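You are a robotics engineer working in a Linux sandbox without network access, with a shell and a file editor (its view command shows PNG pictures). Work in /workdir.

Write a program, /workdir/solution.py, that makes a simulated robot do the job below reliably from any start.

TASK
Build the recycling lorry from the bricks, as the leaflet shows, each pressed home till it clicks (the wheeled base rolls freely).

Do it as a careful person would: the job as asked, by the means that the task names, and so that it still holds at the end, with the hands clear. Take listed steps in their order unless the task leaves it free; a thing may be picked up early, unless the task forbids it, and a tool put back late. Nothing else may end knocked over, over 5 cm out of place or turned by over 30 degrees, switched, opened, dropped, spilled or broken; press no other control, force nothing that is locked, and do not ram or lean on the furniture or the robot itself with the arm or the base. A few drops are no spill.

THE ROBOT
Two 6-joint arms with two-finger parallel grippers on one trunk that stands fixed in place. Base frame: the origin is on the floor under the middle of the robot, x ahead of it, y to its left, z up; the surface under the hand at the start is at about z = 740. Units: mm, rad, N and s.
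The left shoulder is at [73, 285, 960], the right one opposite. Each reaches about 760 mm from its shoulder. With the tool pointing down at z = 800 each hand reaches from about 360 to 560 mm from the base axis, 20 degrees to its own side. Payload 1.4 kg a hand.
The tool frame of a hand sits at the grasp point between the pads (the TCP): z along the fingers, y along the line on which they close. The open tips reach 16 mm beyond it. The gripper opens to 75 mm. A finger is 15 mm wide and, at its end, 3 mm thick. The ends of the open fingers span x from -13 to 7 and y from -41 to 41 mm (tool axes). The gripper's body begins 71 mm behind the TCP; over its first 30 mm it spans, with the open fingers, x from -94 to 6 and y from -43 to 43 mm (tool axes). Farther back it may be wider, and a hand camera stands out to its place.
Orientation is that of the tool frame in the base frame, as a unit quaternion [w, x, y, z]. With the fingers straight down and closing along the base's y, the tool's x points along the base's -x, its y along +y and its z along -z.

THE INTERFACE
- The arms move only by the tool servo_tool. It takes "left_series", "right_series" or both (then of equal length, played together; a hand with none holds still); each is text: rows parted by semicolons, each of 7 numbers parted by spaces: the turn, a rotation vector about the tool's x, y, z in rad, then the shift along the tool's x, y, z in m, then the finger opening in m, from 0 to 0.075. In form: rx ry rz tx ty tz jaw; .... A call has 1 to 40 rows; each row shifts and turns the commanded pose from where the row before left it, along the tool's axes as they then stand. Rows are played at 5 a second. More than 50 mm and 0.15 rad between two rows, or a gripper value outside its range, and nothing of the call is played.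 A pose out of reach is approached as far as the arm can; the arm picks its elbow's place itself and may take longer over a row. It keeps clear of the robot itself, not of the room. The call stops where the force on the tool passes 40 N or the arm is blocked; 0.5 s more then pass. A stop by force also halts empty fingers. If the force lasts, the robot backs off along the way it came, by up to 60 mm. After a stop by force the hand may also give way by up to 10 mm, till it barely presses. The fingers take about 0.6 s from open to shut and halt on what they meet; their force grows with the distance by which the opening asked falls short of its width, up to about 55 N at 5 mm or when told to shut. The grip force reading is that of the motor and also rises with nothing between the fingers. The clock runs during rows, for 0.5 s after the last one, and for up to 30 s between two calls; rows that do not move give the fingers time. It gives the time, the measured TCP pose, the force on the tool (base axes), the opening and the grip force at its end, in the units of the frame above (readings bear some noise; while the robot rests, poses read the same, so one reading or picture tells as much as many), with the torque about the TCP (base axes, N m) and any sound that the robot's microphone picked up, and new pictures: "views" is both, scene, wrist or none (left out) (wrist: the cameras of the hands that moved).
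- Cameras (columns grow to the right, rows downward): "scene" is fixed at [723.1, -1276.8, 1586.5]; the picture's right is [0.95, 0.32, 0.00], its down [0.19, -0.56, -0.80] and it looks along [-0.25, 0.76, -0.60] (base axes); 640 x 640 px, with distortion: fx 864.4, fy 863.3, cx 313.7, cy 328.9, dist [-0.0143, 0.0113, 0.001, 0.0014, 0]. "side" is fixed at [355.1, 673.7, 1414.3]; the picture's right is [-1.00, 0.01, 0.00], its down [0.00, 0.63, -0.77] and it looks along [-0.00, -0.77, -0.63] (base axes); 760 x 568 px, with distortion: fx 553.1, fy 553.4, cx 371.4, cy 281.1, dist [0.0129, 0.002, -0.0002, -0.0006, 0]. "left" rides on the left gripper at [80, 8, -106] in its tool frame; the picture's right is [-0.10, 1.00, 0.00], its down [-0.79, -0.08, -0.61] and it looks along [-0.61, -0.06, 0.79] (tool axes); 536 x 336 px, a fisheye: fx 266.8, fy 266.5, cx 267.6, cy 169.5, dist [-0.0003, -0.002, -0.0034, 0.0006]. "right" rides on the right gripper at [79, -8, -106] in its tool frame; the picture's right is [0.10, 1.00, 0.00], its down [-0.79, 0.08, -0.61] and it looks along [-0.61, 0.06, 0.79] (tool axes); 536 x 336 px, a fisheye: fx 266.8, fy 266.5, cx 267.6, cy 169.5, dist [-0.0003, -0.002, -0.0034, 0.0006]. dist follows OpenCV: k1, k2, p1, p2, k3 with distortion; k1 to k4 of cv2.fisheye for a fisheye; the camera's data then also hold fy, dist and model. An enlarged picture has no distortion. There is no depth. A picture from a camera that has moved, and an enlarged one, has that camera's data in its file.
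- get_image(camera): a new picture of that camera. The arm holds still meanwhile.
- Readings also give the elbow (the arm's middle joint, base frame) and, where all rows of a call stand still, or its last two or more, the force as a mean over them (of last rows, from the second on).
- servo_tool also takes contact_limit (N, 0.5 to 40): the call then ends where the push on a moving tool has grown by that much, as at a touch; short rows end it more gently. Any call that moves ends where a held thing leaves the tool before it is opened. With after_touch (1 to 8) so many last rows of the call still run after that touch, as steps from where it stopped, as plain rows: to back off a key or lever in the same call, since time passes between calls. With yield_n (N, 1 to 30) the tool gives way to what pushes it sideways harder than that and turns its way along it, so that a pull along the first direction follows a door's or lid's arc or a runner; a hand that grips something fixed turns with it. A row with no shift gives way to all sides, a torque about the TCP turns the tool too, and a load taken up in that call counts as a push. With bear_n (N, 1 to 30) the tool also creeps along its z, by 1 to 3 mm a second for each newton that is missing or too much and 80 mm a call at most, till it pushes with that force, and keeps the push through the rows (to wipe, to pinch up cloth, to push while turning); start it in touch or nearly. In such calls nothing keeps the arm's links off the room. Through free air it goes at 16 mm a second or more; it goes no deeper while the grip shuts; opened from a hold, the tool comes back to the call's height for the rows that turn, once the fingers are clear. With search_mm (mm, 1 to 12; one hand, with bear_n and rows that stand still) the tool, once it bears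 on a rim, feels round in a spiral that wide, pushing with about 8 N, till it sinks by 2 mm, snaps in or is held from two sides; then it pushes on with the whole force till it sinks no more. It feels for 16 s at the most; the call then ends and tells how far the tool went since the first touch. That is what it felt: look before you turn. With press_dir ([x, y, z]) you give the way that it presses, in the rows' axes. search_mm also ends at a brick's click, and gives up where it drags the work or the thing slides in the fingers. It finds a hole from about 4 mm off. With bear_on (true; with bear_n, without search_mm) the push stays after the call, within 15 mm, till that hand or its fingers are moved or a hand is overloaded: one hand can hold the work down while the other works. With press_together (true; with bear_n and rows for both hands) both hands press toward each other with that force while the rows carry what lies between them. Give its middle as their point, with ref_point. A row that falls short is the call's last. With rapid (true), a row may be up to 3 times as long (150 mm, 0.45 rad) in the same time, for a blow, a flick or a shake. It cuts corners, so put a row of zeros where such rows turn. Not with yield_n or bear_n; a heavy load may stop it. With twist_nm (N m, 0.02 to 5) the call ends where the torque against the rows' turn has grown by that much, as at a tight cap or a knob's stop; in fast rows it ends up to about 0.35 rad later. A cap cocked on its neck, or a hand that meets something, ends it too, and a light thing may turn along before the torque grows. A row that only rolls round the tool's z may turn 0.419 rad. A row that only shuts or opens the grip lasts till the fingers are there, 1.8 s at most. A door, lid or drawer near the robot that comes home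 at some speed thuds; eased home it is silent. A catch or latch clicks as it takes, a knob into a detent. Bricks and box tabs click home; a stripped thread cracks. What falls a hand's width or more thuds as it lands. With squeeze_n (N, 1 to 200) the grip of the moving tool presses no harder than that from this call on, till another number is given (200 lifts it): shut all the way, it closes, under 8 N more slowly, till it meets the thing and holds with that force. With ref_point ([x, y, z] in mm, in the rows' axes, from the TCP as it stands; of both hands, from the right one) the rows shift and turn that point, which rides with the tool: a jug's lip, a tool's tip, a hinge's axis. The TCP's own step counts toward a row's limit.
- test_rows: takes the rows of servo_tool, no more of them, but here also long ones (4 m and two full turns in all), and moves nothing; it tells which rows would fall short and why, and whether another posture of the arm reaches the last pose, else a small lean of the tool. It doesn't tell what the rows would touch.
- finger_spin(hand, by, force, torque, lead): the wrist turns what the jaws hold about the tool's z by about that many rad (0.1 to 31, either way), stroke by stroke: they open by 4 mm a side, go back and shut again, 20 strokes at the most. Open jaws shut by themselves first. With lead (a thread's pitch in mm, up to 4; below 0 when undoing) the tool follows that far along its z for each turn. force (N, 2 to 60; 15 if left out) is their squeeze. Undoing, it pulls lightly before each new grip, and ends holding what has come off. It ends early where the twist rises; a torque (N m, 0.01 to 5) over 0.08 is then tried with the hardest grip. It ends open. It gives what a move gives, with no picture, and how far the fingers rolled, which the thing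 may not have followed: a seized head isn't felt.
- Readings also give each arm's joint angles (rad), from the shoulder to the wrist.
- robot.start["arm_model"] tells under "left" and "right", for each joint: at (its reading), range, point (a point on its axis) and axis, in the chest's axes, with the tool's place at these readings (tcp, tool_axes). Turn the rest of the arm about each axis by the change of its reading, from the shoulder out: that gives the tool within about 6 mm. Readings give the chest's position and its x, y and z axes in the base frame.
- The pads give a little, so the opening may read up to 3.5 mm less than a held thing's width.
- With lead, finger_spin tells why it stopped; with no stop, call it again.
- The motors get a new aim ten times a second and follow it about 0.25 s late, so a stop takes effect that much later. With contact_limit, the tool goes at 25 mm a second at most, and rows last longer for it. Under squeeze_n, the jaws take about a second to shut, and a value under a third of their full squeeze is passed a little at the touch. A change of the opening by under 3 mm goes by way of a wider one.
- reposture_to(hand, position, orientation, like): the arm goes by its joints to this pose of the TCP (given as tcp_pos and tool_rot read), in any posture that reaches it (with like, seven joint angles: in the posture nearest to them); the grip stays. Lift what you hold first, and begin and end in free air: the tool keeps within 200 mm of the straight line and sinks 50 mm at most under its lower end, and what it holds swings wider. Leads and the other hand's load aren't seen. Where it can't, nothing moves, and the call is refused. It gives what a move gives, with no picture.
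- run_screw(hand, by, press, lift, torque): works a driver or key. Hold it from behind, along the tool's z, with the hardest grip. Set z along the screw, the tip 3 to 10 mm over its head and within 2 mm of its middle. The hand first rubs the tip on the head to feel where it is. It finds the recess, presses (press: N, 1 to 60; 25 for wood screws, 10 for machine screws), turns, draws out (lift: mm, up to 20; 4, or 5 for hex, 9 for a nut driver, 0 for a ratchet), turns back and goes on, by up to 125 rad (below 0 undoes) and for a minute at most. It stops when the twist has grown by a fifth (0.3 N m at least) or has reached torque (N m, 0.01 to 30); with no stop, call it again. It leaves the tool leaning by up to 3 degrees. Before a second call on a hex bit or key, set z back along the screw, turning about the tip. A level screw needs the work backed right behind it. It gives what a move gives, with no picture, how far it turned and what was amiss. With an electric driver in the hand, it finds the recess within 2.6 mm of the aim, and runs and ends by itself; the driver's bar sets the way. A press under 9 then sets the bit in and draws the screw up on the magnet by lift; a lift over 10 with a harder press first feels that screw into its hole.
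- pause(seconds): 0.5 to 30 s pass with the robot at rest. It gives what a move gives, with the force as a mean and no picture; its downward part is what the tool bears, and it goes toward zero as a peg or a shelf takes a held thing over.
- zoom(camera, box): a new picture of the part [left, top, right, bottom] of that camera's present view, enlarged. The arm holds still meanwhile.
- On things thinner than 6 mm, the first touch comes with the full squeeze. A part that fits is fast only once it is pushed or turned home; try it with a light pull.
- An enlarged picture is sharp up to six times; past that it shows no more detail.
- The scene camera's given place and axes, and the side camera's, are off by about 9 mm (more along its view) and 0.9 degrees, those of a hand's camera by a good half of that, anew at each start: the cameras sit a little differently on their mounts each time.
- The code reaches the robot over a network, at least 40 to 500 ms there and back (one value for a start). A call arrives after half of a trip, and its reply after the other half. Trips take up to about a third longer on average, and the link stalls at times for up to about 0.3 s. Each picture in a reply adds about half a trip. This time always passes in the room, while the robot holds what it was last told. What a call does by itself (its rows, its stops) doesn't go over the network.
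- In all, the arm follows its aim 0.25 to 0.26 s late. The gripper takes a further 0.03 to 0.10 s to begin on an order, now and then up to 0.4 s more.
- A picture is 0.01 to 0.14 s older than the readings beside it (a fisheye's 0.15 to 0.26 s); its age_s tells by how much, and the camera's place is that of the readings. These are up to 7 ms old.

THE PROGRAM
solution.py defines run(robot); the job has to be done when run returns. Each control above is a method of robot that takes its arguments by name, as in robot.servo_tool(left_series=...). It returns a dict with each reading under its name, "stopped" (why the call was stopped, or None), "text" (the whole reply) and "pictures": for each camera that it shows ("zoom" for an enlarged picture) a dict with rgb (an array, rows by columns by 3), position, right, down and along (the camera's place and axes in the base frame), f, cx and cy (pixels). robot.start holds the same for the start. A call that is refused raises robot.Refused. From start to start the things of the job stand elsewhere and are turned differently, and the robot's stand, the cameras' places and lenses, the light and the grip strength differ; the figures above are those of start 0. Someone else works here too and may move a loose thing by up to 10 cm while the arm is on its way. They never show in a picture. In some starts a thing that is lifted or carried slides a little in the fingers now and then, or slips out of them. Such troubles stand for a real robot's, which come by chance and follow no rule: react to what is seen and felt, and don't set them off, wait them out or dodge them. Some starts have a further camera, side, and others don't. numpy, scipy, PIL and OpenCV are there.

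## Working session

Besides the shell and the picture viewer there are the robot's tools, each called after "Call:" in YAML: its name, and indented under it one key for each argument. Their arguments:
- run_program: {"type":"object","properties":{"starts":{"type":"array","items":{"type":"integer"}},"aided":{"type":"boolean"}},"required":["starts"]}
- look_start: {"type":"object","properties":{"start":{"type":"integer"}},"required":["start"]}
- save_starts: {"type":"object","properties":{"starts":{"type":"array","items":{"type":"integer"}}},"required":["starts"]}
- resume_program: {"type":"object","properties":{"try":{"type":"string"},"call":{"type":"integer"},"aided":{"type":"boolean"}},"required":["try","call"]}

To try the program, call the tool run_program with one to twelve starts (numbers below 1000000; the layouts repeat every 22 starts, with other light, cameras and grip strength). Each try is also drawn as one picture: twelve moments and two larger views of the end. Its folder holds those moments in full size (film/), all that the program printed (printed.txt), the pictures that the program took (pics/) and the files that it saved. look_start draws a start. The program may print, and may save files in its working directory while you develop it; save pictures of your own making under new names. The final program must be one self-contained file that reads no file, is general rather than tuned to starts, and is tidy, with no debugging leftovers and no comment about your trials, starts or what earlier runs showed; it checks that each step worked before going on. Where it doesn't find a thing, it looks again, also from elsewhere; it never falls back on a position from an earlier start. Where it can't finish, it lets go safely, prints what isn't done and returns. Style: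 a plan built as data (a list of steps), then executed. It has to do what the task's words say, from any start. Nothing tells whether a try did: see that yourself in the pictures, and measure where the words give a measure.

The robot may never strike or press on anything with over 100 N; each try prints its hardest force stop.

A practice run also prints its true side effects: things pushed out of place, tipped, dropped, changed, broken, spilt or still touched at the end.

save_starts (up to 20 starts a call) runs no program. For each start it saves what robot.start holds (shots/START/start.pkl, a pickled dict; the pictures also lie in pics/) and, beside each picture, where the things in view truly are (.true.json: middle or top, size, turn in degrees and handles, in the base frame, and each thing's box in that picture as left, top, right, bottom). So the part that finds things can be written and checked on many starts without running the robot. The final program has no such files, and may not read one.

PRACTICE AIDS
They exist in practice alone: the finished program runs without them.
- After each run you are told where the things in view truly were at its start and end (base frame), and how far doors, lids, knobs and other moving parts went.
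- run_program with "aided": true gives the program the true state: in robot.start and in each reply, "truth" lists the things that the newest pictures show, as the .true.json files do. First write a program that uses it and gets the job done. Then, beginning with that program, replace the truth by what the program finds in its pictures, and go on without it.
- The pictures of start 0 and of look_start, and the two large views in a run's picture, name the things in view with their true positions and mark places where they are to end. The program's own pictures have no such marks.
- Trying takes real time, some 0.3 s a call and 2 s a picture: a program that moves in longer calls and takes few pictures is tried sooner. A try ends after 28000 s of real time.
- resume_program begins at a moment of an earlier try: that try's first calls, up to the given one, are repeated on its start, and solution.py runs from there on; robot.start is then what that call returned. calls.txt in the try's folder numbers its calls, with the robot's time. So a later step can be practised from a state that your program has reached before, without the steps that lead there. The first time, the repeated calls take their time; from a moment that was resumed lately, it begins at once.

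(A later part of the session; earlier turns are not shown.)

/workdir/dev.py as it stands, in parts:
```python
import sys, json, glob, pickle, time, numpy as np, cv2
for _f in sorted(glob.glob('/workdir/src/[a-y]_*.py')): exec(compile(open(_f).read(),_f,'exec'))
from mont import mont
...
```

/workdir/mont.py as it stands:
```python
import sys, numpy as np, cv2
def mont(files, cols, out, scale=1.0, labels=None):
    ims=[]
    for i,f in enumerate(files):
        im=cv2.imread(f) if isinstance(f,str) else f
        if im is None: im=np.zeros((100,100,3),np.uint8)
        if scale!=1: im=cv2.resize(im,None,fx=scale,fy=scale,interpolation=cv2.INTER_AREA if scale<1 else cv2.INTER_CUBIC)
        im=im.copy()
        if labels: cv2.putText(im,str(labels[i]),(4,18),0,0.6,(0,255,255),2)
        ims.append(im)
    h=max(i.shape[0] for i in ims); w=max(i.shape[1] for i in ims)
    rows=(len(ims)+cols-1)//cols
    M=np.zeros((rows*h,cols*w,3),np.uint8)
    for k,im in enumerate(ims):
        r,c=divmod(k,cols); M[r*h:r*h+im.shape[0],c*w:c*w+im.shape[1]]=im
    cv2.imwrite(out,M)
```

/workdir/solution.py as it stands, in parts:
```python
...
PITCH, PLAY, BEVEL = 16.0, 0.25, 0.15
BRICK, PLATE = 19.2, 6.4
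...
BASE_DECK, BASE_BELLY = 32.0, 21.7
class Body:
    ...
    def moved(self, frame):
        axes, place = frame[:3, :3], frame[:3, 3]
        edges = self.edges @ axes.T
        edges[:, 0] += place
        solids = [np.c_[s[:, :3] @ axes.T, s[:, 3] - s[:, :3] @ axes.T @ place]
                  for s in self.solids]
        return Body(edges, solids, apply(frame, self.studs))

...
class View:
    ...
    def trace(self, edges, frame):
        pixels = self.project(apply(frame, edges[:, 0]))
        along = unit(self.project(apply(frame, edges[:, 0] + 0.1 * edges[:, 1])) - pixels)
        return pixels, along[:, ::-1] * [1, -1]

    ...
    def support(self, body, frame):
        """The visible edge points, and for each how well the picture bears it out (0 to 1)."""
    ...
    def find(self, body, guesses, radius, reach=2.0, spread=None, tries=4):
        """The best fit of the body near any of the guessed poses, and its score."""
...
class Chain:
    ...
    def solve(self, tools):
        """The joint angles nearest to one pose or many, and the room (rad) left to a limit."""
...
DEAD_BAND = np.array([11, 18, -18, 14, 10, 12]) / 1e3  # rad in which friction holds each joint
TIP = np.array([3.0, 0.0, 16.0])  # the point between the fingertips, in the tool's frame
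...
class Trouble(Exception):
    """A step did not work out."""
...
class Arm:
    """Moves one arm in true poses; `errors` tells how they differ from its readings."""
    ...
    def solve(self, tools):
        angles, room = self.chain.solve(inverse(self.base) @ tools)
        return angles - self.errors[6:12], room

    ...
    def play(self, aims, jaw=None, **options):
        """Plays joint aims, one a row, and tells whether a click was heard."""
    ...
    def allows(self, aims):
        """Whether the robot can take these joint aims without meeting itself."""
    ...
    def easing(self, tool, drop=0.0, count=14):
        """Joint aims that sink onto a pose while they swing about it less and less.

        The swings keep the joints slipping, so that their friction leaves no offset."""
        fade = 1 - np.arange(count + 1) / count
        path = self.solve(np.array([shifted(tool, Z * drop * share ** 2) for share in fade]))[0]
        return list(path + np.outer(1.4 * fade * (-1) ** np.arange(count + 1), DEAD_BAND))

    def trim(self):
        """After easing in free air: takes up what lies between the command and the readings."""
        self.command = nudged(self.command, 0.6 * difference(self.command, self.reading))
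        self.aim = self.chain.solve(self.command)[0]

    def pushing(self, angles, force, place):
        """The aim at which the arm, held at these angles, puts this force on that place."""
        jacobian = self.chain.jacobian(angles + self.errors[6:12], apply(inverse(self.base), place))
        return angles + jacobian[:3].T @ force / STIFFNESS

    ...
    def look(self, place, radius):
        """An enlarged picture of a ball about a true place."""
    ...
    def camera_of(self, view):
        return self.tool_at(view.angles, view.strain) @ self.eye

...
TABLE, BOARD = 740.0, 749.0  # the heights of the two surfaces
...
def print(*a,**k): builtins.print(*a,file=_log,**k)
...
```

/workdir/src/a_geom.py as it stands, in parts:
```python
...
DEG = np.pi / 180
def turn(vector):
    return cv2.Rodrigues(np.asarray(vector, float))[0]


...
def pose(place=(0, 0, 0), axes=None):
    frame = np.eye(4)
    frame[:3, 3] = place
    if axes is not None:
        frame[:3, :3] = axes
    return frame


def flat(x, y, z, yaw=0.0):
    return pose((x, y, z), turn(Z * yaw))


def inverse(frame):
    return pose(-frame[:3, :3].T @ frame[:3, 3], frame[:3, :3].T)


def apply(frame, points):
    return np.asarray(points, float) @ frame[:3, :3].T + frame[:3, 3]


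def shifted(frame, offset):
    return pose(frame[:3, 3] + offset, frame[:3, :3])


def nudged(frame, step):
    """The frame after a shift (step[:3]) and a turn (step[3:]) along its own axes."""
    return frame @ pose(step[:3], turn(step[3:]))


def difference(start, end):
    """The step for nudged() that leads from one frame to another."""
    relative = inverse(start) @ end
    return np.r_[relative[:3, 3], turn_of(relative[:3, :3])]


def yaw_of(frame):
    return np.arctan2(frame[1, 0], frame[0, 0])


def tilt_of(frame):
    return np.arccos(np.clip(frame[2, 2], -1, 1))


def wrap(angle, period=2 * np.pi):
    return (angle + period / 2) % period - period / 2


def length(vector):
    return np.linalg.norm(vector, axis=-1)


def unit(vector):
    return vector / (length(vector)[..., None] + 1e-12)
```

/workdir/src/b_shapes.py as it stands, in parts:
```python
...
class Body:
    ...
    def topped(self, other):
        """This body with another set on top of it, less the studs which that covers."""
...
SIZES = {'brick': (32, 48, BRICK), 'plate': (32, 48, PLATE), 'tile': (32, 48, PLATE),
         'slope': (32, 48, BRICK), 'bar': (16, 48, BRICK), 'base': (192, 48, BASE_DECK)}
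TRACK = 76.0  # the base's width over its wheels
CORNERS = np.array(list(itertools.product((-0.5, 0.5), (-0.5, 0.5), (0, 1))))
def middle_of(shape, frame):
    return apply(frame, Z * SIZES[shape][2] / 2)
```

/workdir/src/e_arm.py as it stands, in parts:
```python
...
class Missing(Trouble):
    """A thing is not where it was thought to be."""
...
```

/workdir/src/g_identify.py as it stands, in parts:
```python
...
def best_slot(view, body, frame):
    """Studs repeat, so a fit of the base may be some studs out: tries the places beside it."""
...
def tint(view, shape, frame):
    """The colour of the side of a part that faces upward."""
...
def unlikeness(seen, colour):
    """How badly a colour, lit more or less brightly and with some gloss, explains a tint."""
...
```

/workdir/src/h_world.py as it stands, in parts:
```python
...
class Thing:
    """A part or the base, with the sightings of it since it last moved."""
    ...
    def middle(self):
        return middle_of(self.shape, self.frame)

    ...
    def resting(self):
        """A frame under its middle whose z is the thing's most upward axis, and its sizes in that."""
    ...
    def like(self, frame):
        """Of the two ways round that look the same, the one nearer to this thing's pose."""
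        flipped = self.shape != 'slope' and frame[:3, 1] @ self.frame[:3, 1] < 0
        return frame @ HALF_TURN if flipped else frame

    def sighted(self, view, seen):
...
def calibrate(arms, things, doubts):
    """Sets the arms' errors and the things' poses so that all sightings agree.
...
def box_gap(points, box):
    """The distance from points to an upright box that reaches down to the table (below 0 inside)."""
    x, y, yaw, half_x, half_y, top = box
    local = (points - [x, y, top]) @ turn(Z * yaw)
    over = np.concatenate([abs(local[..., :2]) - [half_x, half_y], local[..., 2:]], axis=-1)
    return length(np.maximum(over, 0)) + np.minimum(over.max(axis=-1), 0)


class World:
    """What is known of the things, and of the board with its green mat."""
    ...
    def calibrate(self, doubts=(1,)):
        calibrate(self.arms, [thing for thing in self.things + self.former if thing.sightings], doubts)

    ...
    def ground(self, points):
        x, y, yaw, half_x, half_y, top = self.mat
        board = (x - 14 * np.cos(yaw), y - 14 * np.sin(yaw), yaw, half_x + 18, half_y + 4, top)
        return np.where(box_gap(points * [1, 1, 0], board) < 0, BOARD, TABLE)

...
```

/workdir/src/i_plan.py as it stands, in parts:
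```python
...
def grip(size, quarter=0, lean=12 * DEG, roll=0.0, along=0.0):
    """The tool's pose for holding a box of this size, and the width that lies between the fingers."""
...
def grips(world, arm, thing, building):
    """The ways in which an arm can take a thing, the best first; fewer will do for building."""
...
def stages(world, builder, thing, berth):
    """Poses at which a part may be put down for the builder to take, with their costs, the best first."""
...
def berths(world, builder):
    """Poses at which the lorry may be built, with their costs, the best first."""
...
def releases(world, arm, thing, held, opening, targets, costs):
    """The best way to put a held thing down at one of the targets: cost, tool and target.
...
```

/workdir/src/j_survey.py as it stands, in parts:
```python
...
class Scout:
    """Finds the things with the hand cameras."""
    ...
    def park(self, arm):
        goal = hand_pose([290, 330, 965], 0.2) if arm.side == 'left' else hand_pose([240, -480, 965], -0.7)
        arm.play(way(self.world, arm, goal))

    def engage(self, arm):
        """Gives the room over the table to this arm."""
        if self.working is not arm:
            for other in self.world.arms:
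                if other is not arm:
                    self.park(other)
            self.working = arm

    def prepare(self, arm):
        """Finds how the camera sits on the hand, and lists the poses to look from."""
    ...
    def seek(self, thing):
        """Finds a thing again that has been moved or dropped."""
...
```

```bash
cd /workdir && cat > src/k_handle.py <<'EOF'


# ------------------------------------------------------------------ taking things up and putting them down

def screen_by(view, things):
    """Marks the things as hiding what lies behind them in a view."""
    camera = inverse(view.arm.camera_of(view))
    view.screens += [(thing.body.moved(camera @ thing.frame), 1.0) for thing in things]


class Handler:
    """Takes, carries and puts down things with either hand."""

    def __init__(self, world, scout):
        self.world, self.scout = world, scout

    def sight(self, arm, thing, search):
        """Looks at a thing afresh, within so many mm of where it should be."""
        view = arm.look(thing.middle, max(SIZES[thing.shape]) * 0.6 + search + 6)
        screen_by(view, [t for t in self.world.things if t is not thing and length(t.middle - thing.middle) < 130])
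        guess, turns = inverse(arm.camera) @ thing.frame, (0, -5, 5) if search > 6 else (0,)
        guesses = [guess @ flat(0, 0, 0, angle * DEG * 48 / max(SIZES[thing.shape])) for angle in turns]
        seen, score = view.find(thing.body, guesses, search, tries=3)
        if thing.shape == 'base':
            seen, score = best_slot(view, thing.body, seen)
        frame = arm.camera @ seen
        change = difference(thing.frame, frame)
        show(view, [(thing.body, seen)], f'sight {score:.2f}'); note('  sight', round(score, 2), sd(change))  #DBG
        if score < 0.5 or (thing.shape != 'base' and unlikeness(tint(view, thing.shape, seen), thing.colour) > 25):
            raise Missing(f'the {thing.colour} {thing.shape} is not where it was')
        if length(change[:3]) > 5 or length(change[3:]) > 0.06:
            self.world.moved(thing, frame)
        thing.sighted(view, seen)
        thing.frame = frame
        return change

    def in_hand(self, arm, thing, held):
        """A held thing's pose in the tool's frame."""
        view = arm.look(middle_of(thing.shape, arm.tool @ held), max(SIZES[thing.shape]) * 0.6 + 14)
        guesses = [inverse(arm.eye) @ pose(TIP, turn(Y * angle * DEG)) @ pose(-TIP) @ held for angle in (0, -7, 7)]
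        seen, score = view.find(thing.body, guesses, 7, tries=3)
        show(view, [(thing.body, seen)], f'held {score:.2f}'); note('  held', round(score, 2), sd(difference(held, arm.eye @ seen)), 'opening', arm.opening)  #DBG
        if score < 0.45:
            raise Trouble(f'the {thing.colour} {thing.shape} is not in the hand as it should be')
        return arm.eye @ seen

    def rise(self, arm, height):
        arm.play([arm.solve(shifted(arm.aimed, Z * height * share))[0] for share in (0.15, 0.5, 1, 1)])

    def take(self, thing, grip):
        """Takes a thing up; gives its pose in the tool's frame."""
        arm, drop = grip.arm, 45.0
        self.scout.engage(arm)
        hover = shifted(thing.frame @ grip.tool, Z * drop)
        arm.play(way(self.world, arm, hover), grip.opening)
        while arm.trims < 2:
            arm.play(arm.easing(hover))
            arm.trim()
        change = self.sight(arm, thing, 14)
        if length(change[:3]) > 7 or length(change[3:]) > 0.15:
            raise Trouble('the grip has to be planned anew')
        thin = thing.resting()[1][2] < 10
        offset = Z * 0.6 * thin
        for _ in range(4):
            arm.play(arm.easing(shifted(thing.frame @ grip.tool, -offset), drop))
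            self.sight(arm, thing, 5)
            miss = apply(arm.tool, TIP) - apply(thing.frame @ grip.tool, TIP)
            note('  at grip', miss, 'force', arm.force)  #DBG
            if length(miss[:2]) < 2.2 and -2 < miss[2] < (1.0 if thin else 2.0):
                break
            offset, drop = np.clip(offset + 0.7 * miss, -3, 3), 6.0
        if length(miss[:2]) > 4.5 or miss[2] > (2.5 if thin else 6.0):
            raise Trouble('the fingers did not get down beside the part')
        held = inverse(arm.tool) @ thing.frame
        arm.play([arm.aim], 0)
        if not grip.width - 5 < arm.opening < grip.width + 5:
            raise Trouble('the fingers did not close on the part')
        self.rise(arm, 22)
        held = self.in_hand(arm, thing, held)
        self.world.moved(thing, arm.tool @ held)
        return held

    def put(self, arm, thing, held, targets, costs):
        """Puts a held thing down at the best of the targets."""
        opening = arm.opening + 11
        costs = costs.copy()
        for _ in range(6):
            cost, tool, target = releases(self.world, arm, thing, held, opening, targets, costs)
            if tool is None:
                raise Trouble('there is no place to put the part down')
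            if arm.allows([arm.solve(shifted(tool, Z * 35))[0], arm.solve(tool)[0]]):
                break
            costs[length(targets[:, :3, 3] - target[:3, 3]) < 30] += 10
        note('  put', round(cost, 1), fmt(target))  #DBG
        load = apply(held, CORNERS * SIZES[thing.shape])
        arm.play(way(self.world, arm, shifted(tool, Z * 35), load, [thing]))
        arm.play(arm.easing(shifted(tool, -Z * 1.0), 35))
        arm.play([arm.aim], opening)
        self.world.moved(thing, target)
        self.rise(arm, 45)

    def shift(self, thing, targets, costs, limit=np.inf):
        """Moves a thing to the best of the targets, if there is a way that costs less than the limit."""
        plans = []
        for arm in self.world.arms:
            options = grips(self.world, arm, thing, False)
            if not thing.upright:
                options = [g for g in options if abs(g.tool[2, 1]) < 0.3 and (g.tool[2, 2] < -0.3 or thing.frame[2, 2] < -0.6)]
            for option in options[:3] + options[3:40:3]:
                if option.cost < min([limit] + [plan[0] + 2 for plan in plans]):
                    cost = releases(self.world, arm, thing, inverse(option.tool), option.width + 10, targets, costs)[0]
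                    plans.append((option.cost + cost + np.random.uniform(0, 0.5), option))
        for cost, option in sorted(plans, key=lambda plan: plan[0])[:6]:
            if cost < limit and self.reaches(thing, option):
                note(' shift with', option.arm.side, round(option.cost, 1), round(cost, 1), 'width', option.width, option.opening, 'tool z', option.tool[:3, 2])  #DBG
                self.put(option.arm, thing, self.take(thing, option), targets, costs)
                return True
        return False

    def reaches(self, thing, grip):
        tool = thing.frame @ grip.tool
        return grip.arm.allows(grip.arm.solve(np.array([shifted(tool, Z * 45), tool]))[0])
EOF
cat > src/l_build.py <<'EOF'


# ------------------------------------------------------------------ building

RESTING = 4.55  # how far above its seat a part stands while it rests on the studs
PRESS = 30.0  # N


class Workshop:
    """The steps of the plan."""

    def __init__(self, robot):
        self.world = World([Arm(robot, 'left'), Arm(robot, 'right')])
        self.scout = Scout(self.world)
        self.hands = Handler(self.world, self.scout)
        self.arm = None  # the arm that builds
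        self.berth = None  # the box that is kept free for the lorry
        self.drift = {}  # for either heading of the hand: by how much a part lands off its aim

    def survey(self, needs):
        for arm in self.world.arms:
            self.scout.prepare(arm)
        self.scout.survey(needs)
        self.arm = min(self.world.arms, key=lambda arm: length(arm.chain.foot - self.world.base.middle))
        for t in self.world.things: note('thing', t.colour, t.shape, len(t.sightings), round(t.weight), fmt(t.frame))  #DBG

    def persist(self, thing, attempt, tries=10):
        """Repeats an attempt at something till it says that it is done, and gets over what goes wrong."""
        for _ in range(tries):
            try:
                if attempt():
                    return
            except Trouble as trouble:
                note(' TROUBLE', repr(trouble))  #DBG
                self.recover(thing, trouble)
        raise Trouble(f'gave up on the {thing.colour} {thing.shape}')

    def recover(self, thing, trouble):
        arm = self.scout.working
        if arm.jaw == 0:
            arm.play([arm.aim] * 3)
            if arm.opening > 10:
                return self.set_aside(arm, thing)
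            self.world.moved(thing, pose(apply(arm.tool, TIP) * [1, 1, 0] + Z * BOARD))
            trouble = Missing()
        self.hands.rise(arm, 40)
        if isinstance(trouble, Missing):
            self.scout.seek(thing)

    def set_aside(self, arm, thing):
        arm.play([arm.aim], arm.opening + 10)
        self.hands.rise(arm, 45)

    def stage(self, thing, limit=np.inf):
        return self.hands.shift(thing, *stages(self.world, self.arm, thing, self.berth), limit)

    def berth_base(self):
        """Brings the base to where the building arm reaches all of it well."""
        world, base = self.world, self.world.base
        frame = berths(world, self.arm)[0][0]
        self.berth = (*frame[:2, 3], yaw_of(frame), 96, TRACK / 2, BOARD)
        note('berth', fmt(frame), 'base', fmt(base.frame))  #DBG
        for thing in [t for t in world.things if t is not base and t.colour not in ('purple', 'brown')]:
            if box_gap(thing.corners * [1, 1, 0], self.berth).min() < 18:
                note('clear', thing.colour, thing.shape)  #DBG
                self.persist(thing, lambda: self.stage(thing))

        def attempt():
            miss = difference(frame, base.like(frame) if False else base.frame)
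            if length(miss[:2]) < 20 and abs(wrap(miss[5], np.pi)) < 0.12 and tilt_of(base.frame) < 2 * DEG:
                return True
            self.hands.shift(base, np.array([frame, frame @ HALF_TURN]), np.zeros(2))
            self.hands.sight(self.scout.working, base, 14)

        self.persist(base, attempt)

    def fit(self, colour, shape, place, height):
        """Fetches a part and presses it home; place is along the lorry from its middle, height from the ground."""
        world, seat = self.world, pose([place, 0, height])
        world.calibrate()
        thing = min((t for t in world.things if (t.colour, t.shape) == (colour, shape)),
                    key=lambda t: length(t.middle - world.base.middle))
        note('=====', colour, shape, place, height, fmt(thing.frame), 'cpu', round(time.process_time()), 'wall', round(time.time() - T0))  #DBG
        seats = [seat] if shape == 'slope' else [seat, seat @ HALF_TURN]

        def attempt():
            options = grips(world, self.arm, thing, True) if thing.upright else []
            for option in options:
                option.cost += min(self.seat_cost(option.tool, seat) for seat in seats)
            option = next((g for g in sorted(options, key=lambda g: g.cost)[:3] if self.hands.reaches(thing, g)), None)
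            cost = np.inf if option is None else option.cost
            note(' direct', round(cost, 1))  #DBG
            if (cost > 3.5 and self.stage(thing, cost - 2)) or option is None:
                return False
            held = self.hands.take(thing, option)
            self.press_home(thing, held, min(seats, key=lambda seat: self.seat_cost(inverse(held), seat)))
            return True

        self.persist(thing, attempt)
        world.things.remove(thing)

    def neighbour_side(self, seat):
        """+1 or -1 if a part stands right before or behind this seat on its level, else 0."""
        for shape, other in self.world.base.load:
            gap = other[:3, 3] - seat[:3, 3]
            if abs(gap[0]) < 33 and gap[2] < 1 < gap[2] + SIZES[shape][2]:
                return np.sign(gap[0])
        return 0

    def seat_cost(self, tool, seat):
        """The cost of a grip at a seat; the camera had better not look over the part beside it."""
        room = self.arm.solve(self.world.base.frame @ seat @ tool)[1]
        facing = -(seat @ tool)[0, 0] * self.neighbour_side(seat)
        return (max(0.25 - room, 0) / 0.08) ** 2 + 0.6 * (facing < 0)

    def compare(self, thing, held, seat, search):
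        """Sees the held part and the lorry in one picture: the part in the tool's frame, the lorry in the room."""
        arm, base = self.arm, self.world.base
        part, goal = middle_of(thing.shape, arm.tool @ held), middle_of(thing.shape, base.frame @ seat)
        view = arm.look((part + goal) / 2 + 8 * unit((arm.camera[:3, 3] - goal) * [1, 1, 0]),
                        52 + search + length(part - goal) / 3)
        screen_by(view, [base])
        seen, score = view.find(thing.body, [inverse(arm.eye) @ held], 4, 1.2, tries=2)
        view.screens[-1] = (thing.body.moved(seen), 1.0)
        guesses = [inverse(arm.camera) @ base.frame @ flat(0, 0, z, angle * DEG)
                   for z, angle in (((0, 0), (0, -3), (0, 3)) if search > 6 else ((0, 0), (-3, 0)))]
        lorry, lorry_score = view.find(base.body, guesses, search, tries=2)
        if search > 6:
            lorry, lorry_score = best_slot(view, base.body, lorry)
        view.screens.pop(); show(view, [(thing.body, seen), (base.body, lorry)], f'cmp {score:.2f} {lorry_score:.2f}')  #DBG
        note('    cmp', round(score, 2), round(lorry_score, 2), 'held', sd(difference(held, arm.eye @ seen)), 'lorry', sd(difference(base.frame, arm.camera @ lorry)))  #DBG
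        if score < 0.4:
            raise Trouble(f'the {thing.colour} {thing.shape} is not in the hand as it should be')
        if lorry_score < 0.4:
            raise Trouble('the lorry is not where it was')
        return arm.eye @ seen, arm.camera @ lorry

    def press_home(self, thing, held, seat):
        """Sets the held part on its studs again and again till it clicks, then lets go."""
        arm, world, base = self.arm, self.world, self.world.base
        aside = -X * self.neighbour_side(seat)
        drift = self.drift.setdefault((seat @ inverse(held))[0, 0] > 0, np.zeros(6))

        def tool_at(offset):
            spot = nudged(base.frame @ pose(seat[:3, 3] + offset), -drift)
            return spot @ pose(axes=seat[:3, :3]) @ inverse(held)

        above = 42 if aside.any() and SIZES[thing.shape][2] > 10 else 30
        load = apply(held, CORNERS * SIZES[thing.shape])
        arm.play(way(world, arm, tool_at(5 * aside + Z * above), load, [thing]))
        held, base.frame = self.compare(thing, held, seat, 12)
        arm.play(arm.easing(tool_at(4 * aside + Z * 12), above - 12))
        arm.trim()
        held, base.frame = self.compare(thing, held, seat, 5)
        for attempt in range(25):
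            fade = 1 - np.arange(28) / 27
            path = arm.solve(np.array([tool_at(aside * 3 * share ** 2 + Z * (6.2 + 3.8 * share)) for share in fade]))[0]
            aims = list(path + np.outer(1.5 * fade * (-1) ** np.arange(28), DEAD_BAND))
            touch, spot = arm.solve(tool_at(Z * RESTING))[0], apply(base.frame, seat[:3, 3])
            aims += [arm.pushing(touch, -Z * force, spot) for force in (4, 8, 14, 20, 26, PRESS, PRESS, 15, 4, 4)]
            arm.play(([arm.solve(tool_at(Z * 13))[0]] * 2 if attempt else []) + aims)
            held, lorry = self.compare(thing, held, seat, 5)
            miss = difference(lorry @ pose(seat[:3, 3]), arm.tool @ held @ pose(axes=seat[:3, :3].T))
            ray = unit(lorry[:3, :3].T @ (spot - arm.camera[:3, 3]))
            note('  peck', attempt, 'CLICK' if arm.clicked else '', sd(miss), 'fixed', (miss[:3] + ray * (RESTING - miss[2]) / ray[2])[:2], 'drift', sd(drift), 'F', arm.force)  #DBG
            base.frame = nudged(base.frame, difference(base.frame, lorry) * [1, 1, 0, 0, 0, 1])
            if arm.clicked or miss[2] < 1.8:
                break
            miss[:3] += ray * np.clip(RESTING - miss[2], -1, 1) / ray[2]
            drift += 0.4 * np.clip(miss, [-2, -2, 0, -0.02, -0.02, -0.02], [2, 2, 0, 0.02, 0.02, 0.02])
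        else:
            raise Trouble(f'the {thing.colour} {thing.shape} does not go home')
        arm.play([arm.aim], 60)
        self.hands.rise(arm, 45)
        base.load.append((thing.shape, seat))
        base.body = base.body.topped(thing.body.moved(seat))
        world.moved(base, base.frame)

    def rest(self):
        for arm in self.world.arms:
            self.scout.park(arm)
EOF
cat > src/z_main.py <<'EOF'


# ------------------------------------------------------------------ the plan

def slot(number):
    """The middle of one of the six places on the base, counted from its front."""
    return (2.5 - number) * 2 * PITCH


FIRST, SECOND, THIRD = BASE_DECK, BASE_DECK + BRICK, BASE_DECK + 2 * BRICK
BODY = list(enumerate(('green', 'red', 'yellow', 'blue'), 1))
PARTS = [*((colour, 'brick', slot(k), FIRST) for k, colour in BODY),
         ('white', 'brick', slot(0), FIRST), ('black', 'brick', slot(5), FIRST),
         *((colour, 'brick', slot(k), SECOND) for k, colour in BODY),
         ('light blue', 'brick', slot(0), SECOND), ('orange', 'slope', slot(5), SECOND),
         *(('grey', 'tile', slot(k), THIRD) for k, _ in BODY),
         ('white', 'plate', slot(0), THIRD), ('orange', 'bar', slot(0) + PITCH / 2, THIRD + PLATE)]
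PLAN = [('survey', [('dark grey', 'base')] + [part[:2] for part in PARTS]),
        ('berth_base',),
        *(('fit', *part) for part in PARTS),
        ('rest',)]


@guarded  #DBG
def run(robot):
    workshop = Workshop(robot)
    for name, *arguments in PLAN:
        getattr(workshop, name)(*arguments)
EOF
cat > exp/dbg.py <<'EOF'
import pickle, time, os, builtins, traceback, sys
np.set_printoptions(precision=2, suppress=True, linewidth=200)
cv2.setNumThreads(1)
T0=time.time()
def fmt(T): return f'{T[:3,3].round(1)} yaw {yaw_of(T)/DEG:.1f} up {(T[:2,2]/DEG).round(1)}'
def sd(d): return f'{d[:3].round(2)} {(d[3:]/DEG).round(1)}'
_n=[0]
def show(view,items,name):
    im=view.rgb[...,::-1].copy()
    for body,T in items:
        e,s=view.support(body,T)
        if not len(e): continue
        for p,w in zip(view.trace(e,T)[0],s): cv2.circle(im,tuple(np.round(p*16).astype(int)),12,(0,255,0) if w>.4 else (255,0,255),-1,cv2.LINE_AA,4)
    _n[0]+=1; cv2.putText(im,f'{_n[0]} {name}',(4,530),0,.8,(0,255,255),2); os.makedirs('dbg',exist_ok=True); cv2.imwrite(f'dbg/{_n[0]:03d}.jpg',im)
_log=open('log.txt','a',buffering=1) if 'start' in os.getcwd() else sys.stdout
def note(*a): builtins.print(f'[{_n[0]}]',*a,file=_log)
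def notes(text): return [l for l in text.split('\n') if l and not re.match(r'(left_|right_|chest|clock|head pan|\w+ joints allow)',l)]
def guarded(f):
    def run(robot):
        try: f(robot)
        except Exception as e: note(traceback.format_exc()); builtins.print('EXC',repr(e)[:100])
        note('end cpu',round(time.process_time()),'wall',round(time.time()-T0))
    return run
EOF
cat > build.sh <<'EOF'
#!/bin/bash
# build.sh : debug build ; build.sh final : tidy build ; build.sh FILE : debug build with FILE in place of z_main
cd /workdir
if [ "$1" = final ]; then cat src/*.py | grep -v '#DBG' > solution.py
else cat src/a_*.py exp/dbg.py src/[b-y]_*.py ${1:-src/z_main.py} > solution.py; fi
python3 -m py_compile solution.py && wc -l solution.py
EOF
sed -i "s#^for _f in sorted(glob.glob('/workdir/src/\[a-y\]_\*.py')):#for _f in ['/workdir/src/a_geom.py','/workdir/exp/dbg.py']+sorted(glob.glob('/workdir/src/[b-z]_*.py')):#" dev.py
sed -i 's/base.like(frame) if False else base.frame/base.frame/' src/l_build.py
./build.sh
cat > t32.py <<'EOF'
# offline planner check on the true layouts
from dev import *
import cProfile
class R(FakeRobot):
    def test_rows(self,**k): return {'text':''}
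def truth_world(s):
    st=pickle.load(open(f'shots/{s}/start.pkl','rb')); w=Workshop(R(st)); W=w.world; tr={}
    for f in glob.glob(f'shots/{s}/pics/*.true.json'):
        for t in json.load(open(f)): tr[(t['name'],tuple(t['centre']))]=t
    for t in tr.values():
        sh='base' if 'base' in t['name'] else 'slope' if 'slop' in t['name'] else 'tile' if 'tile' in t['name'] else 'brick'
        th=Thing(sh,flat(*t['centre'][:2],max(t['foot_top_z'][0],749 if t['tilt']>0 else 0),(t['yaw']+(0 if sh in('base','slope') else 90))*DEG)); th.weight=1
        th.tints=[np.array(COLOURS.get(t['name'].split(' two')[0],(0,0,0)),float)]; W.things.append(th)
    xs=[t.middle[0] for t in W.things if abs(t.frame[2,3]-749)<1]; W.far=max(xs)+22; W.near=W.far-258; W.mat=(W.far-129,-190,0,129,385,749); w.arm=W.arms[1]
    return w
if __name__=='__main__':
  for s in map(int,sys.argv[1:]):
    w=truth_world(s); W=w.world; t0=time.time(); f,c=berths(W,w.arm); w.berth=(*f[0][:2,3],yaw_of(f[0]),96,38,749); t1=time.time()
    g=grips(W,w.arm,W.base,False)
    line=f'{s} far {W.far:.0f} base {W.base.middle[:2]} -> {f[0][:2,3].round()} {yaw_of(f[0])/DEG:.0f} c{c[0]:.1f} g{g[0].cost if g else 99:.1f} |'; W.base.frame=f[0]
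    def fake_take(thing,o): w.last=o; return inverse(o.tool)
    def fake_put(arm,thing,held,targets,costs):
        cost,tool,target=releases(W,arm,thing,held,w.last.width+10,targets,costs); w.res=f'{arm.side[0]}{w.last.cost:.0f}+{cost:.0f}'; thing.frame=target
    w.hands.take,w.hands.put=fake_take,fake_put; note=lambda *a:None
    for th in sorted([t for t in W.things if t is not W.base],key=lambda t:length(t.middle-W.base.middle)):
        for hop in range(4):
            g=grips(W,w.arm,th,True); cost=g[0].cost if g else np.inf
            if cost>3.5 and w.stage(th,cost-2): line+=' '+w.res
            else: break
        line+='.' if cost<=3.5 else f' !{cost:.0f}{th.middle[:2].round()}'; W.things.remove(th)
    print(line,f't {t1-t0:.1f} {time.time()-t1:.1f}')
EOF
python3 t32.py $(seq 0 10) > v/p0.txt 2>&1 & python3 t32.py $(seq 11 21) > v/p1.txt 2>&1; wait; cat v/p0.txt v/p1.txt
```

```text
1741 solution.py
Traceback (most recent call last):
  File "/workdir/t32.py", line 18, in <module>
    w=truth_world(s); W=w.world; t0=time.time(); f,c=berths(W,w.arm); w.berth=(*f[0][:2,3],yaw_of(f[0]),96,38,749); t1=time.time()
  File "/workdir/t32.py", line 9, in truth_world
    for t in json.load(open(f)): tr[(t['name'],tuple(t['centre']))]=t
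                                     ~^^^^^^^^
TypeError: string indices must be integers, not 'str'
Traceback (most recent call last):
  File "/workdir/t32.py", line 18, in <module>
    w=truth_world(s); W=w.world; t0=time.time(); f,c=berths(W,w.arm); w.berth=(*f[0][:2,3],yaw_of(f[0]),96,38,749); t1=time.time()
  File "/workdir/t32.py", line 9, in truth_world
    for t in json.load(open(f)): tr[(t['name'],tuple(t['centre']))]=t
                                     ~^^^^^^^^
TypeError: string indices must be integers, not 'str'
```

```bash
cd /workdir && python3 - <<'EOF'
s=open('t32.py').read()
s=s.replace("for t in json.load(open(f)): tr","for t in json.load(open(f)).get('things',[]): tr")
open('t32.py','w').write(s)
EOF
python3 -c "
import json,glob; d=json.load(open(glob.glob('/workdir/shots/0/pics/*.true.json')[0])); print(d.keys())"
python3 t32.py $(seq 0 10) > v/p0.txt 2>&1 & python3 t32.py $(seq 11 21) > v/p1.txt 2>&1; wait; cat v/p0.txt v/p1.txt; wc -l src/*
```

```text
dict_keys(['time_s', 'things'])
[0]  shift with right 0.2 0.2 width 32.0 48.0 tool z [-0.   -0.41 -0.91]
[0]  shift with left 0.0 0.2 width 48.0 64.0 tool z [ 0.21 -0.   -0.98]
[0]  shift with left 0.0 0.1 width 48.0 64.0 tool z [-0.21  0.   -0.98]
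0 far 535 base [ 448. -276.] -> [ 427. -300.] 90 c0.0 g0.0 |....... r0+0..... l0+0.. l0+0. t 0.4 6.9
[0]  shift with right 0.6 0.8 width 48.0 64.0 tool z [ 0.57 -0.   -0.82]
[0]  shift with right 0.9 1.0 width 32.0 48.0 tool z [-0.   -0.71 -0.71]
[0]  shift with right 3.7 3.7 width 32.0 48.0 tool z [ 0.12  0.71 -0.7 ]
[0]  shift with left 0.4 0.9 width 48.0 64.0 tool z [-0.57  0.   -0.82]
[0]  shift with left 0.1 0.4 width 32.0 48.0 tool z [-0.   -0.41 -0.91]
[0]  shift with left 0.4 0.7 width 32.0 48.0 tool z [-0.   -0.57 -0.82]
[0]  shift with left 0.1 0.2 width 48.0 64.0 tool z [ 0.41  0.   -0.91]
[0]  shift with left 0.1 0.2 width 48.0 64.0 tool z [-0.41  0.   -0.91]
[0]  shift with left 0.1 0.1 width 48.0 64.0 tool z [ 0.41 -0.   -0.91]
1 far 693 base [ 389. -266.] -> [ 495. -315.] 90 c2.1 g0.0 | r1+0....... r1+0. r4+0. l0+0. l0+0. l0+0. l0+0. l0+0. l0+0. t 0.2 9.4
[0]  shift with left 0.2 0.3 width 48.0 64.0 tool z [ 0.41  0.   -0.91]
[0]  shift with left 0.1 0.6 width 32.0 48.0 tool z [-0.   -0.41 -0.91]
[0]  shift with left 0.0 0.3 width 32.0 48.0 tool z [ 0.    0.21 -0.98]
[0]  shift with left 0.0 0.1 width 32.0 48.0 tool z [-0.   -0.21 -0.98]
2 far 575 base [ 524. -271.] -> [ 437. -210.] 106 c0.5 g0.0 |........ l0+0.. l0+0. l0+0.. l0+0.. t 0.4 8.3
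[0]  shift with right 3.9 4.4 width 32.0 48.0 tool z [ 0.12 -0.71 -0.7 ]
[0]  shift with left 0.4 0.5 width 32.0 48.0 tool z [ 0.    0.57 -0.82]
[0]  shift with left 0.0 0.1 width 32.0 48.0 tool z [ 0.    0.21 -0.98]
[0]  shift with right 0.4 0.8 width 32.0 48.0 tool z [-0.   -0.57 -0.82]
[0]  shift with left 0.9 1.0 width 48.0 64.0 tool z [-0.71  0.   -0.71]
[0]  shift with right 1.0 1.2 width 32.0 48.0 tool z [ 0.    0.71 -0.71]
[0]  shift with left 0.0 0.1 width 48.0 64.0 tool z [-0.21  0.   -0.98]
[0]  shift with left 0.1 0.1 width 48.0 64.0 tool z [ 0.41  0.   -0.91]
3 far 685 base [ 545. -173.] -> [ 502. -180.] 106 c5.4 g0.0 |.... r4+0. l0+0... l0+0. r0+0. l1+0.. r1+0. l0+0. l0+0. t 0.3 8.8
[0]  shift with right 1.0 1.3 width 48.0 64.0 tool z [-0.57  0.   -0.82]
[0]  shift with left 0.0 0.1 width 48.0 64.0 tool z [ 0.21 -0.   -0.98]
[0]  shift with left 0.0 0.1 width 48.0 64.0 tool z [ 0.21 -0.   -0.98]
[0]  shift with left 0.1 0.2 width 48.0 64.0 tool z [ 0.  0. -1.]
4 far 540 base [ 441. -200.] -> [ 441. -200.] 94 c-0.1 g0.0 |.......... r1+0. l0+0.. l0+0. l0+0. t 0.6 6.9
[0]  shift with right 0.1 0.5 width 32.0 48.0 tool z [-0.   -0.41 -0.91]
[0]  shift with left 0.1 0.4 width 32.0 48.0 tool z [-0.   -0.41 -0.91]
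[0]  shift with left 0.1 0.1 width 48.0 64.0 tool z [ 0.41  0.   -0.91]
[0]  shift with left 0.0 0.2 width 48.0 64.0 tool z [ 0.21 -0.   -0.98]
[0]  shift with left 0.1 0.2 width 48.0 64.0 tool z [-0.41  0.   -0.91]
5 far 592 base [ 500. -259.] -> [ 424. -300.] 90 c0.0 g0.0 |....... r0+0.... l0+0. l0+0. l0+0. l0+0. t 0.3 8.7
[0]  shift with left 0.1 0.1 width 48.0 64.0 tool z [ 0.41  0.   -0.91]
[0]  shift with left 0.1 0.1 width 48.0 64.0 tool z [ 0.41 -0.   -0.91]
[0]  shift with left 0.0 0.0 width 48.0 64.0 tool z [ 0.21 -0.   -0.98]
[0]  shift with right 0.1 0.5 width 32.0 48.0 tool z [-0.   -0.41 -0.91]
6 far 625 base [ 559. -264.] -> [ 442. -105.] 106 c4.3 g0.1 |...... l0+0. l0+0... l0+0.. r0+0... t 0.4 6.7
[0]  shift with left 0.9 1.1 width 32.0 48.0 tool z [-0.   -0.71 -0.71]
[0]  shift with left 0.1 0.4 width 48.0 64.0 tool z [ 0.41 -0.   -0.91]
[0]  shift with left 0.7 0.7 width 32.0 48.0 tool z [-0.   -0.57 -0.82]
[0]  shift with left 0.0 0.1 width 32.0 48.0 tool z [ 0.    0.21 -0.98]
[0]  shift with left 0.9 1.2 width 48.0 64.0 tool z [ 0.71 -0.   -0.71]
[0]  shift with left 0.0 0.4 width 48.0 64.0 tool z [ 0.21 -0.   -0.98]
7 far 680 base [ 563. -118.] -> [ 482. -360.] 90 c2.7 g0.1 |........ l1+0. l0+0.. l1+0. l0+0. l1+0. l0+0. t 0.3 6.0
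[0]  shift with left 0.6 0.7 width 48.0 64.0 tool z [ 0.57 -0.   -0.82]
[0]  shift with left 0.0 0.0 width 32.0 48.0 tool z [ 0.    0.21 -0.98]
[0]  shift with left 0.4 0.8 width 32.0 48.0 tool z [-0.   -0.57 -0.82]
[0]  shift with left 0.1 0.2 width 48.0 64.0 tool z [ 0.41  0.   -0.91]
[0]  shift with left 0.0 0.0 width 48.0 64.0 tool z [ 0.21  0.   -0.98]
[0]  shift with left 0.0 0.1 width 32.0 48.0 tool z [ 0.    0.21 -0.98]
8 far 646 base [ 535. -172.] -> [ 448. -360.] 82 c0.4 g0.0 |........ l1+0.. l0+0. l0+0. l0+0. l0+0. l0+0. t 0.4 7.4
[0]  shift with left 0.9 0.9 width 48.0 64.0 tool z [ 0.71  0.   -0.71]
[0]  shift with left 0.0 0.0 width 48.0 64.0 tool z [ 0.21 -0.   -0.98]
[0]  shift with left 0.0 0.0 width 48.0 64.0 tool z [-0.21  0.   -0.98]
[0]  shift with left 0.3 0.4 width 48.0 64.0 tool z [-0.41  0.   -0.91]
[0]  shift with left 0.0 0.2 width 48.0 64.0 tool z [ 0.21 -0.   -0.98]
9 far 647 base [ 585. -222.] -> [ 479. -390.] 82 c2.4 g1.3 |......... l1+0.. l0+0. l0+0. l0+0. l0+0. t 0.4 5.8
[0]  shift with right 3.8 4.1 width 32.0 48.0 tool z [ 0.  0. -1.]
[0]  shift with right 0.1 0.5 width 32.0 48.0 tool z [ 0.  0. -1.]
[0]  shift with left 0.4 0.7 width 32.0 48.0 tool z [-0.   -0.57 -0.82]
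[0]  shift with left 0.0 0.2 width 48.0 64.0 tool z [-0.21  0.   -0.98]
[0]  shift with left 0.0 0.1 width 32.0 48.0 tool z [ 0.    0.21 -0.98]
10 far 602 base [ 535. -222.] -> [ 419. -300.] 90 c4.8 g0.0 | r4+0.. r0+0........ l0+0... l0+0. l0+0. t 0.3 8.2
[0]  shift with right 0.6 0.7 width 32.0 48.0 tool z [-0.   -0.21 -0.98]
[0]  shift with left 0.1 0.1 width 48.0 64.0 tool z [ 0.  0. -1.]
[0]  shift with left 0.0 0.0 width 48.0 64.0 tool z [ 0.21  0.   -0.98]
[0]  shift with left 0.1 0.4 width 48.0 64.0 tool z [-0.41  0.   -0.91]
[0]  shift with left 0.0 0.2 width 48.0 64.0 tool z [-0.21  0.   -0.98]
11 far 523 base [ 501. -162.] -> [ 415. -435.] 74 c0.9 g0.0 |.. r1+0......... l0+0. l0+0. l0+0. l0+0. t 0.4 9.8
[0]  shift with left 0.4 0.6 width 48.0 64.0 tool z [-0.57  0.   -0.82]
[0]  shift with left 0.0 0.1 width 32.0 48.0 tool z [ 0.    0.21 -0.98]
[0]  shift with left 0.0 0.1 width 48.0 64.0 tool z [ 0.21 -0.   -0.98]
[0]  shift with left 0.1 0.3 width 48.0 64.0 tool z [ 0.  0. -1.]
[0]  shift with left 0.0 0.2 width 32.0 48.0 tool z [-0.   -0.21 -0.98]
12 far 616 base [ 485. -172.] -> [ 463. -150.] 114 c2.9 g0.0 |...... l0+0.... l0+0. l0+0. l0+0. l0+0.. t 0.4 8.8
[0]  shift with right 0.0 0.0 width 32.0 48.0 tool z [-0.   -0.21 -0.98]
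[0]  shift with left 2.3 2.6 width 48.0 64.0 tool z [-0.71  0.   -0.71]
[0]  shift with left 0.4 0.5 width 48.0 64.0 tool z [ 0.57 -0.   -0.82]
[0]  shift with left 0.1 0.3 width 48.0 64.0 tool z [-0.41  0.   -0.91]
[0]  shift with left 0.0 0.1 width 48.0 64.0 tool z [ 0.21  0.   -0.98]
[0]  shift with left 0.1 0.4 width 32.0 48.0 tool z [-0.   -0.41 -0.91]
[0]  shift with left 0.0 0.2 width 32.0 48.0 tool z [ 0.    0.21 -0.98]
[0]  shift with left 0.0 0.1 width 32.0 48.0 tool z [-0.   -0.21 -0.98]
13 far 670 base [ 535. -122.] -> [ 472. -405.] 82 c5.8 g0.1 |. r0+0.... l2+0.. l0+0. l0+0.. l0+0.. l0+0. l0+0. l0+0. t 0.3 11.0
[0]  shift with left 0.9 1.4 width 32.0 48.0 tool z [ 0.    0.21 -0.98]
[0]  shift with left 0.1 0.2 width 48.0 64.0 tool z [ 0.  0. -1.]
[0]  shift with left 0.1 0.1 width 32.0 48.0 tool z [-0.   -0.41 -0.91]
[0]  shift with left 0.0 0.1 width 48.0 64.0 tool z [ 0.21  0.   -0.98]
[0]  shift with left 0.8 0.9 width 32.0 48.0 tool z [-0.   -0.21 -0.98]
14 far 548 base [ 435. -122.] -> [ 410. -180.] 106 c0.4 g0.0 |........ !16[ 360. -519.]. l1+0. l0+0. l0+0. l0+0. l1+0. t 0.4 10.4
[0]  shift with left 1.4 1.6 width 48.0 64.0 tool z [ 0.71  0.   -0.71]
[0]  shift with left 0.6 1.1 width 48.0 64.0 tool z [ 0.57 -0.   -0.82]
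[0]  shift with left 0.0 0.2 width 48.0 64.0 tool z [-0.21  0.   -0.98]
15 far 644 base [ 589. -122.] -> [ 461. -345.] 82 c1.3 g1.7 |........... l1+0.. l1+0. l0+0. t 0.3 4.3
[0]  shift with left 0.2 0.6 width 48.0 64.0 tool z [-0.41  0.   -0.91]
[0]  shift with left 0.0 0.1 width 48.0 64.0 tool z [-0.21  0.   -0.98]
[0]  shift with left 0.0 0.1 width 48.0 64.0 tool z [ 0.21  0.   -0.98]
16 far 580 base [ 530. -207.] -> [ 397. -345.] 82 c1.2 g0.0 |........... l0+0. l0+0.. l0+0. t 0.3 5.6
[0]  shift with left 0.5 0.6 width 32.0 48.0 tool z [ 0.    0.57 -0.82]
[0]  shift with left 0.0 0.1 width 32.0 48.0 tool z [-0.   -0.21 -0.98]
[0]  shift with left 0.1 0.2 width 48.0 64.0 tool z [ 0.  0. -1.]
17 far 593 base [ 492. -295.] -> [ 440. -345.] 82 c0.3 g0.0 |......... l1+0... l0+0. l0+0.. t 0.3 5.2
[0]  shift with right 12.5 13.0 width 32.0 41.0 tool z [ 0.17 -0.   -0.98]
[0]  shift with right 0.1 0.6 width 32.0 48.0 tool z [-0.   -0.41 -0.91]
[0]  shift with left 0.4 0.9 width 32.0 48.0 tool z [-0.   -0.57 -0.82]
[0]  shift with left 0.1 0.5 width 48.0 64.0 tool z [ 0.41 -0.   -0.91]
[0]  shift with left 0.1 0.2 width 48.0 64.0 tool z [ 0.41 -0.   -0.91]
[0]  shift with left 0.0 0.1 width 48.0 64.0 tool z [ 0.21 -0.   -0.98]
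18 far 629 base [ 585. -240.] -> [ 431. -300.] 90 c4.8 g0.3 | r12+0...... r0+0.... l0+0.. l0+0. l0+0. l0+0. t 0.4 8.8
[0]  shift with right 0.2 0.4 width 32.0 48.0 tool z [-0.   -0.41 -0.91]
[0]  shift with left 0.1 0.3 width 32.0 48.0 tool z [ 0.    0.41 -0.91]
[0]  shift with left 0.0 0.1 width 32.0 48.0 tool z [ 0.    0.21 -0.98]
[0]  shift with left 0.0 0.1 width 32.0 48.0 tool z [ 0.    0.21 -0.98]
19 far 591 base [ 480. -194.] -> [ 438. -270.] 90 c0.2 g0.0 |..... r0+0..... l0+0... l0+0. l0+0. t 0.4 7.3
[0]  shift with left 0.4 0.9 width 48.0 64.0 tool z [ 0.57 -0.   -0.82]
[0]  shift with left 0.0 0.1 width 32.0 48.0 tool z [ 0.    0.21 -0.98]
[0]  shift with left 0.0 0.0 width 48.0 64.0 tool z [ 0.21 -0.   -0.98]
[0]  shift with left 0.1 0.2 width 48.0 64.0 tool z [-0.21  0.   -0.98]
[0]  shift with left 0.1 0.2 width 48.0 64.0 tool z [-0.41  0.   -0.91]
[0]  shift with left 0.1 0.1 width 32.0 48.0 tool z [ 0.    0.41 -0.91]
[0]  shift with left 0.1 0.4 width 32.0 48.0 tool z [-0.   -0.41 -0.91]
20 far 643 base [ 503. -127.] -> [ 490. -180.] 98 c4.0 g0.0 |........ l0+0. l0+0. l0+0. l0+0. l0+0. l0+0. l0+0. t 0.4 9.9
[0]  shift with right 1.6 1.7 width 32.0 48.0 tool z [ 0.    0.21 -0.98]
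[0]  shift with left 0.1 0.6 width 48.0 64.0 tool z [-0.41  0.   -0.91]
[0]  shift with left 0.0 0.1 width 32.0 48.0 tool z [ 0.    0.21 -0.98]
[0]  shift with left 0.1 0.1 width 48.0 64.0 tool z [ 0.  0. -1.]
[0]  shift with left 0.0 0.4 width 32.0 48.0 tool z [ 0.    0.21 -0.98]
21 far 544 base [ 487. -296.] -> [ 421. -300.] 90 c0.0 g0.0 |..... r2+0... l0+0.... l0+0. l0+0. l0+0. t 0.4 11.0
   76 src/a_geom.py
  118 src/b_shapes.py
  155 src/c_view.py
   59 src/d_chain.py
  251 src/e_arm.py
   90 src/f_spot.py
   91 src/g_identify.py
  230 src/h_world.py
  157 src/i_plan.py
  160 src/j_survey.py
  122 src/k_handle.py
  181 src/l_build.py
   28 src/z_main.py
 1718 total
```

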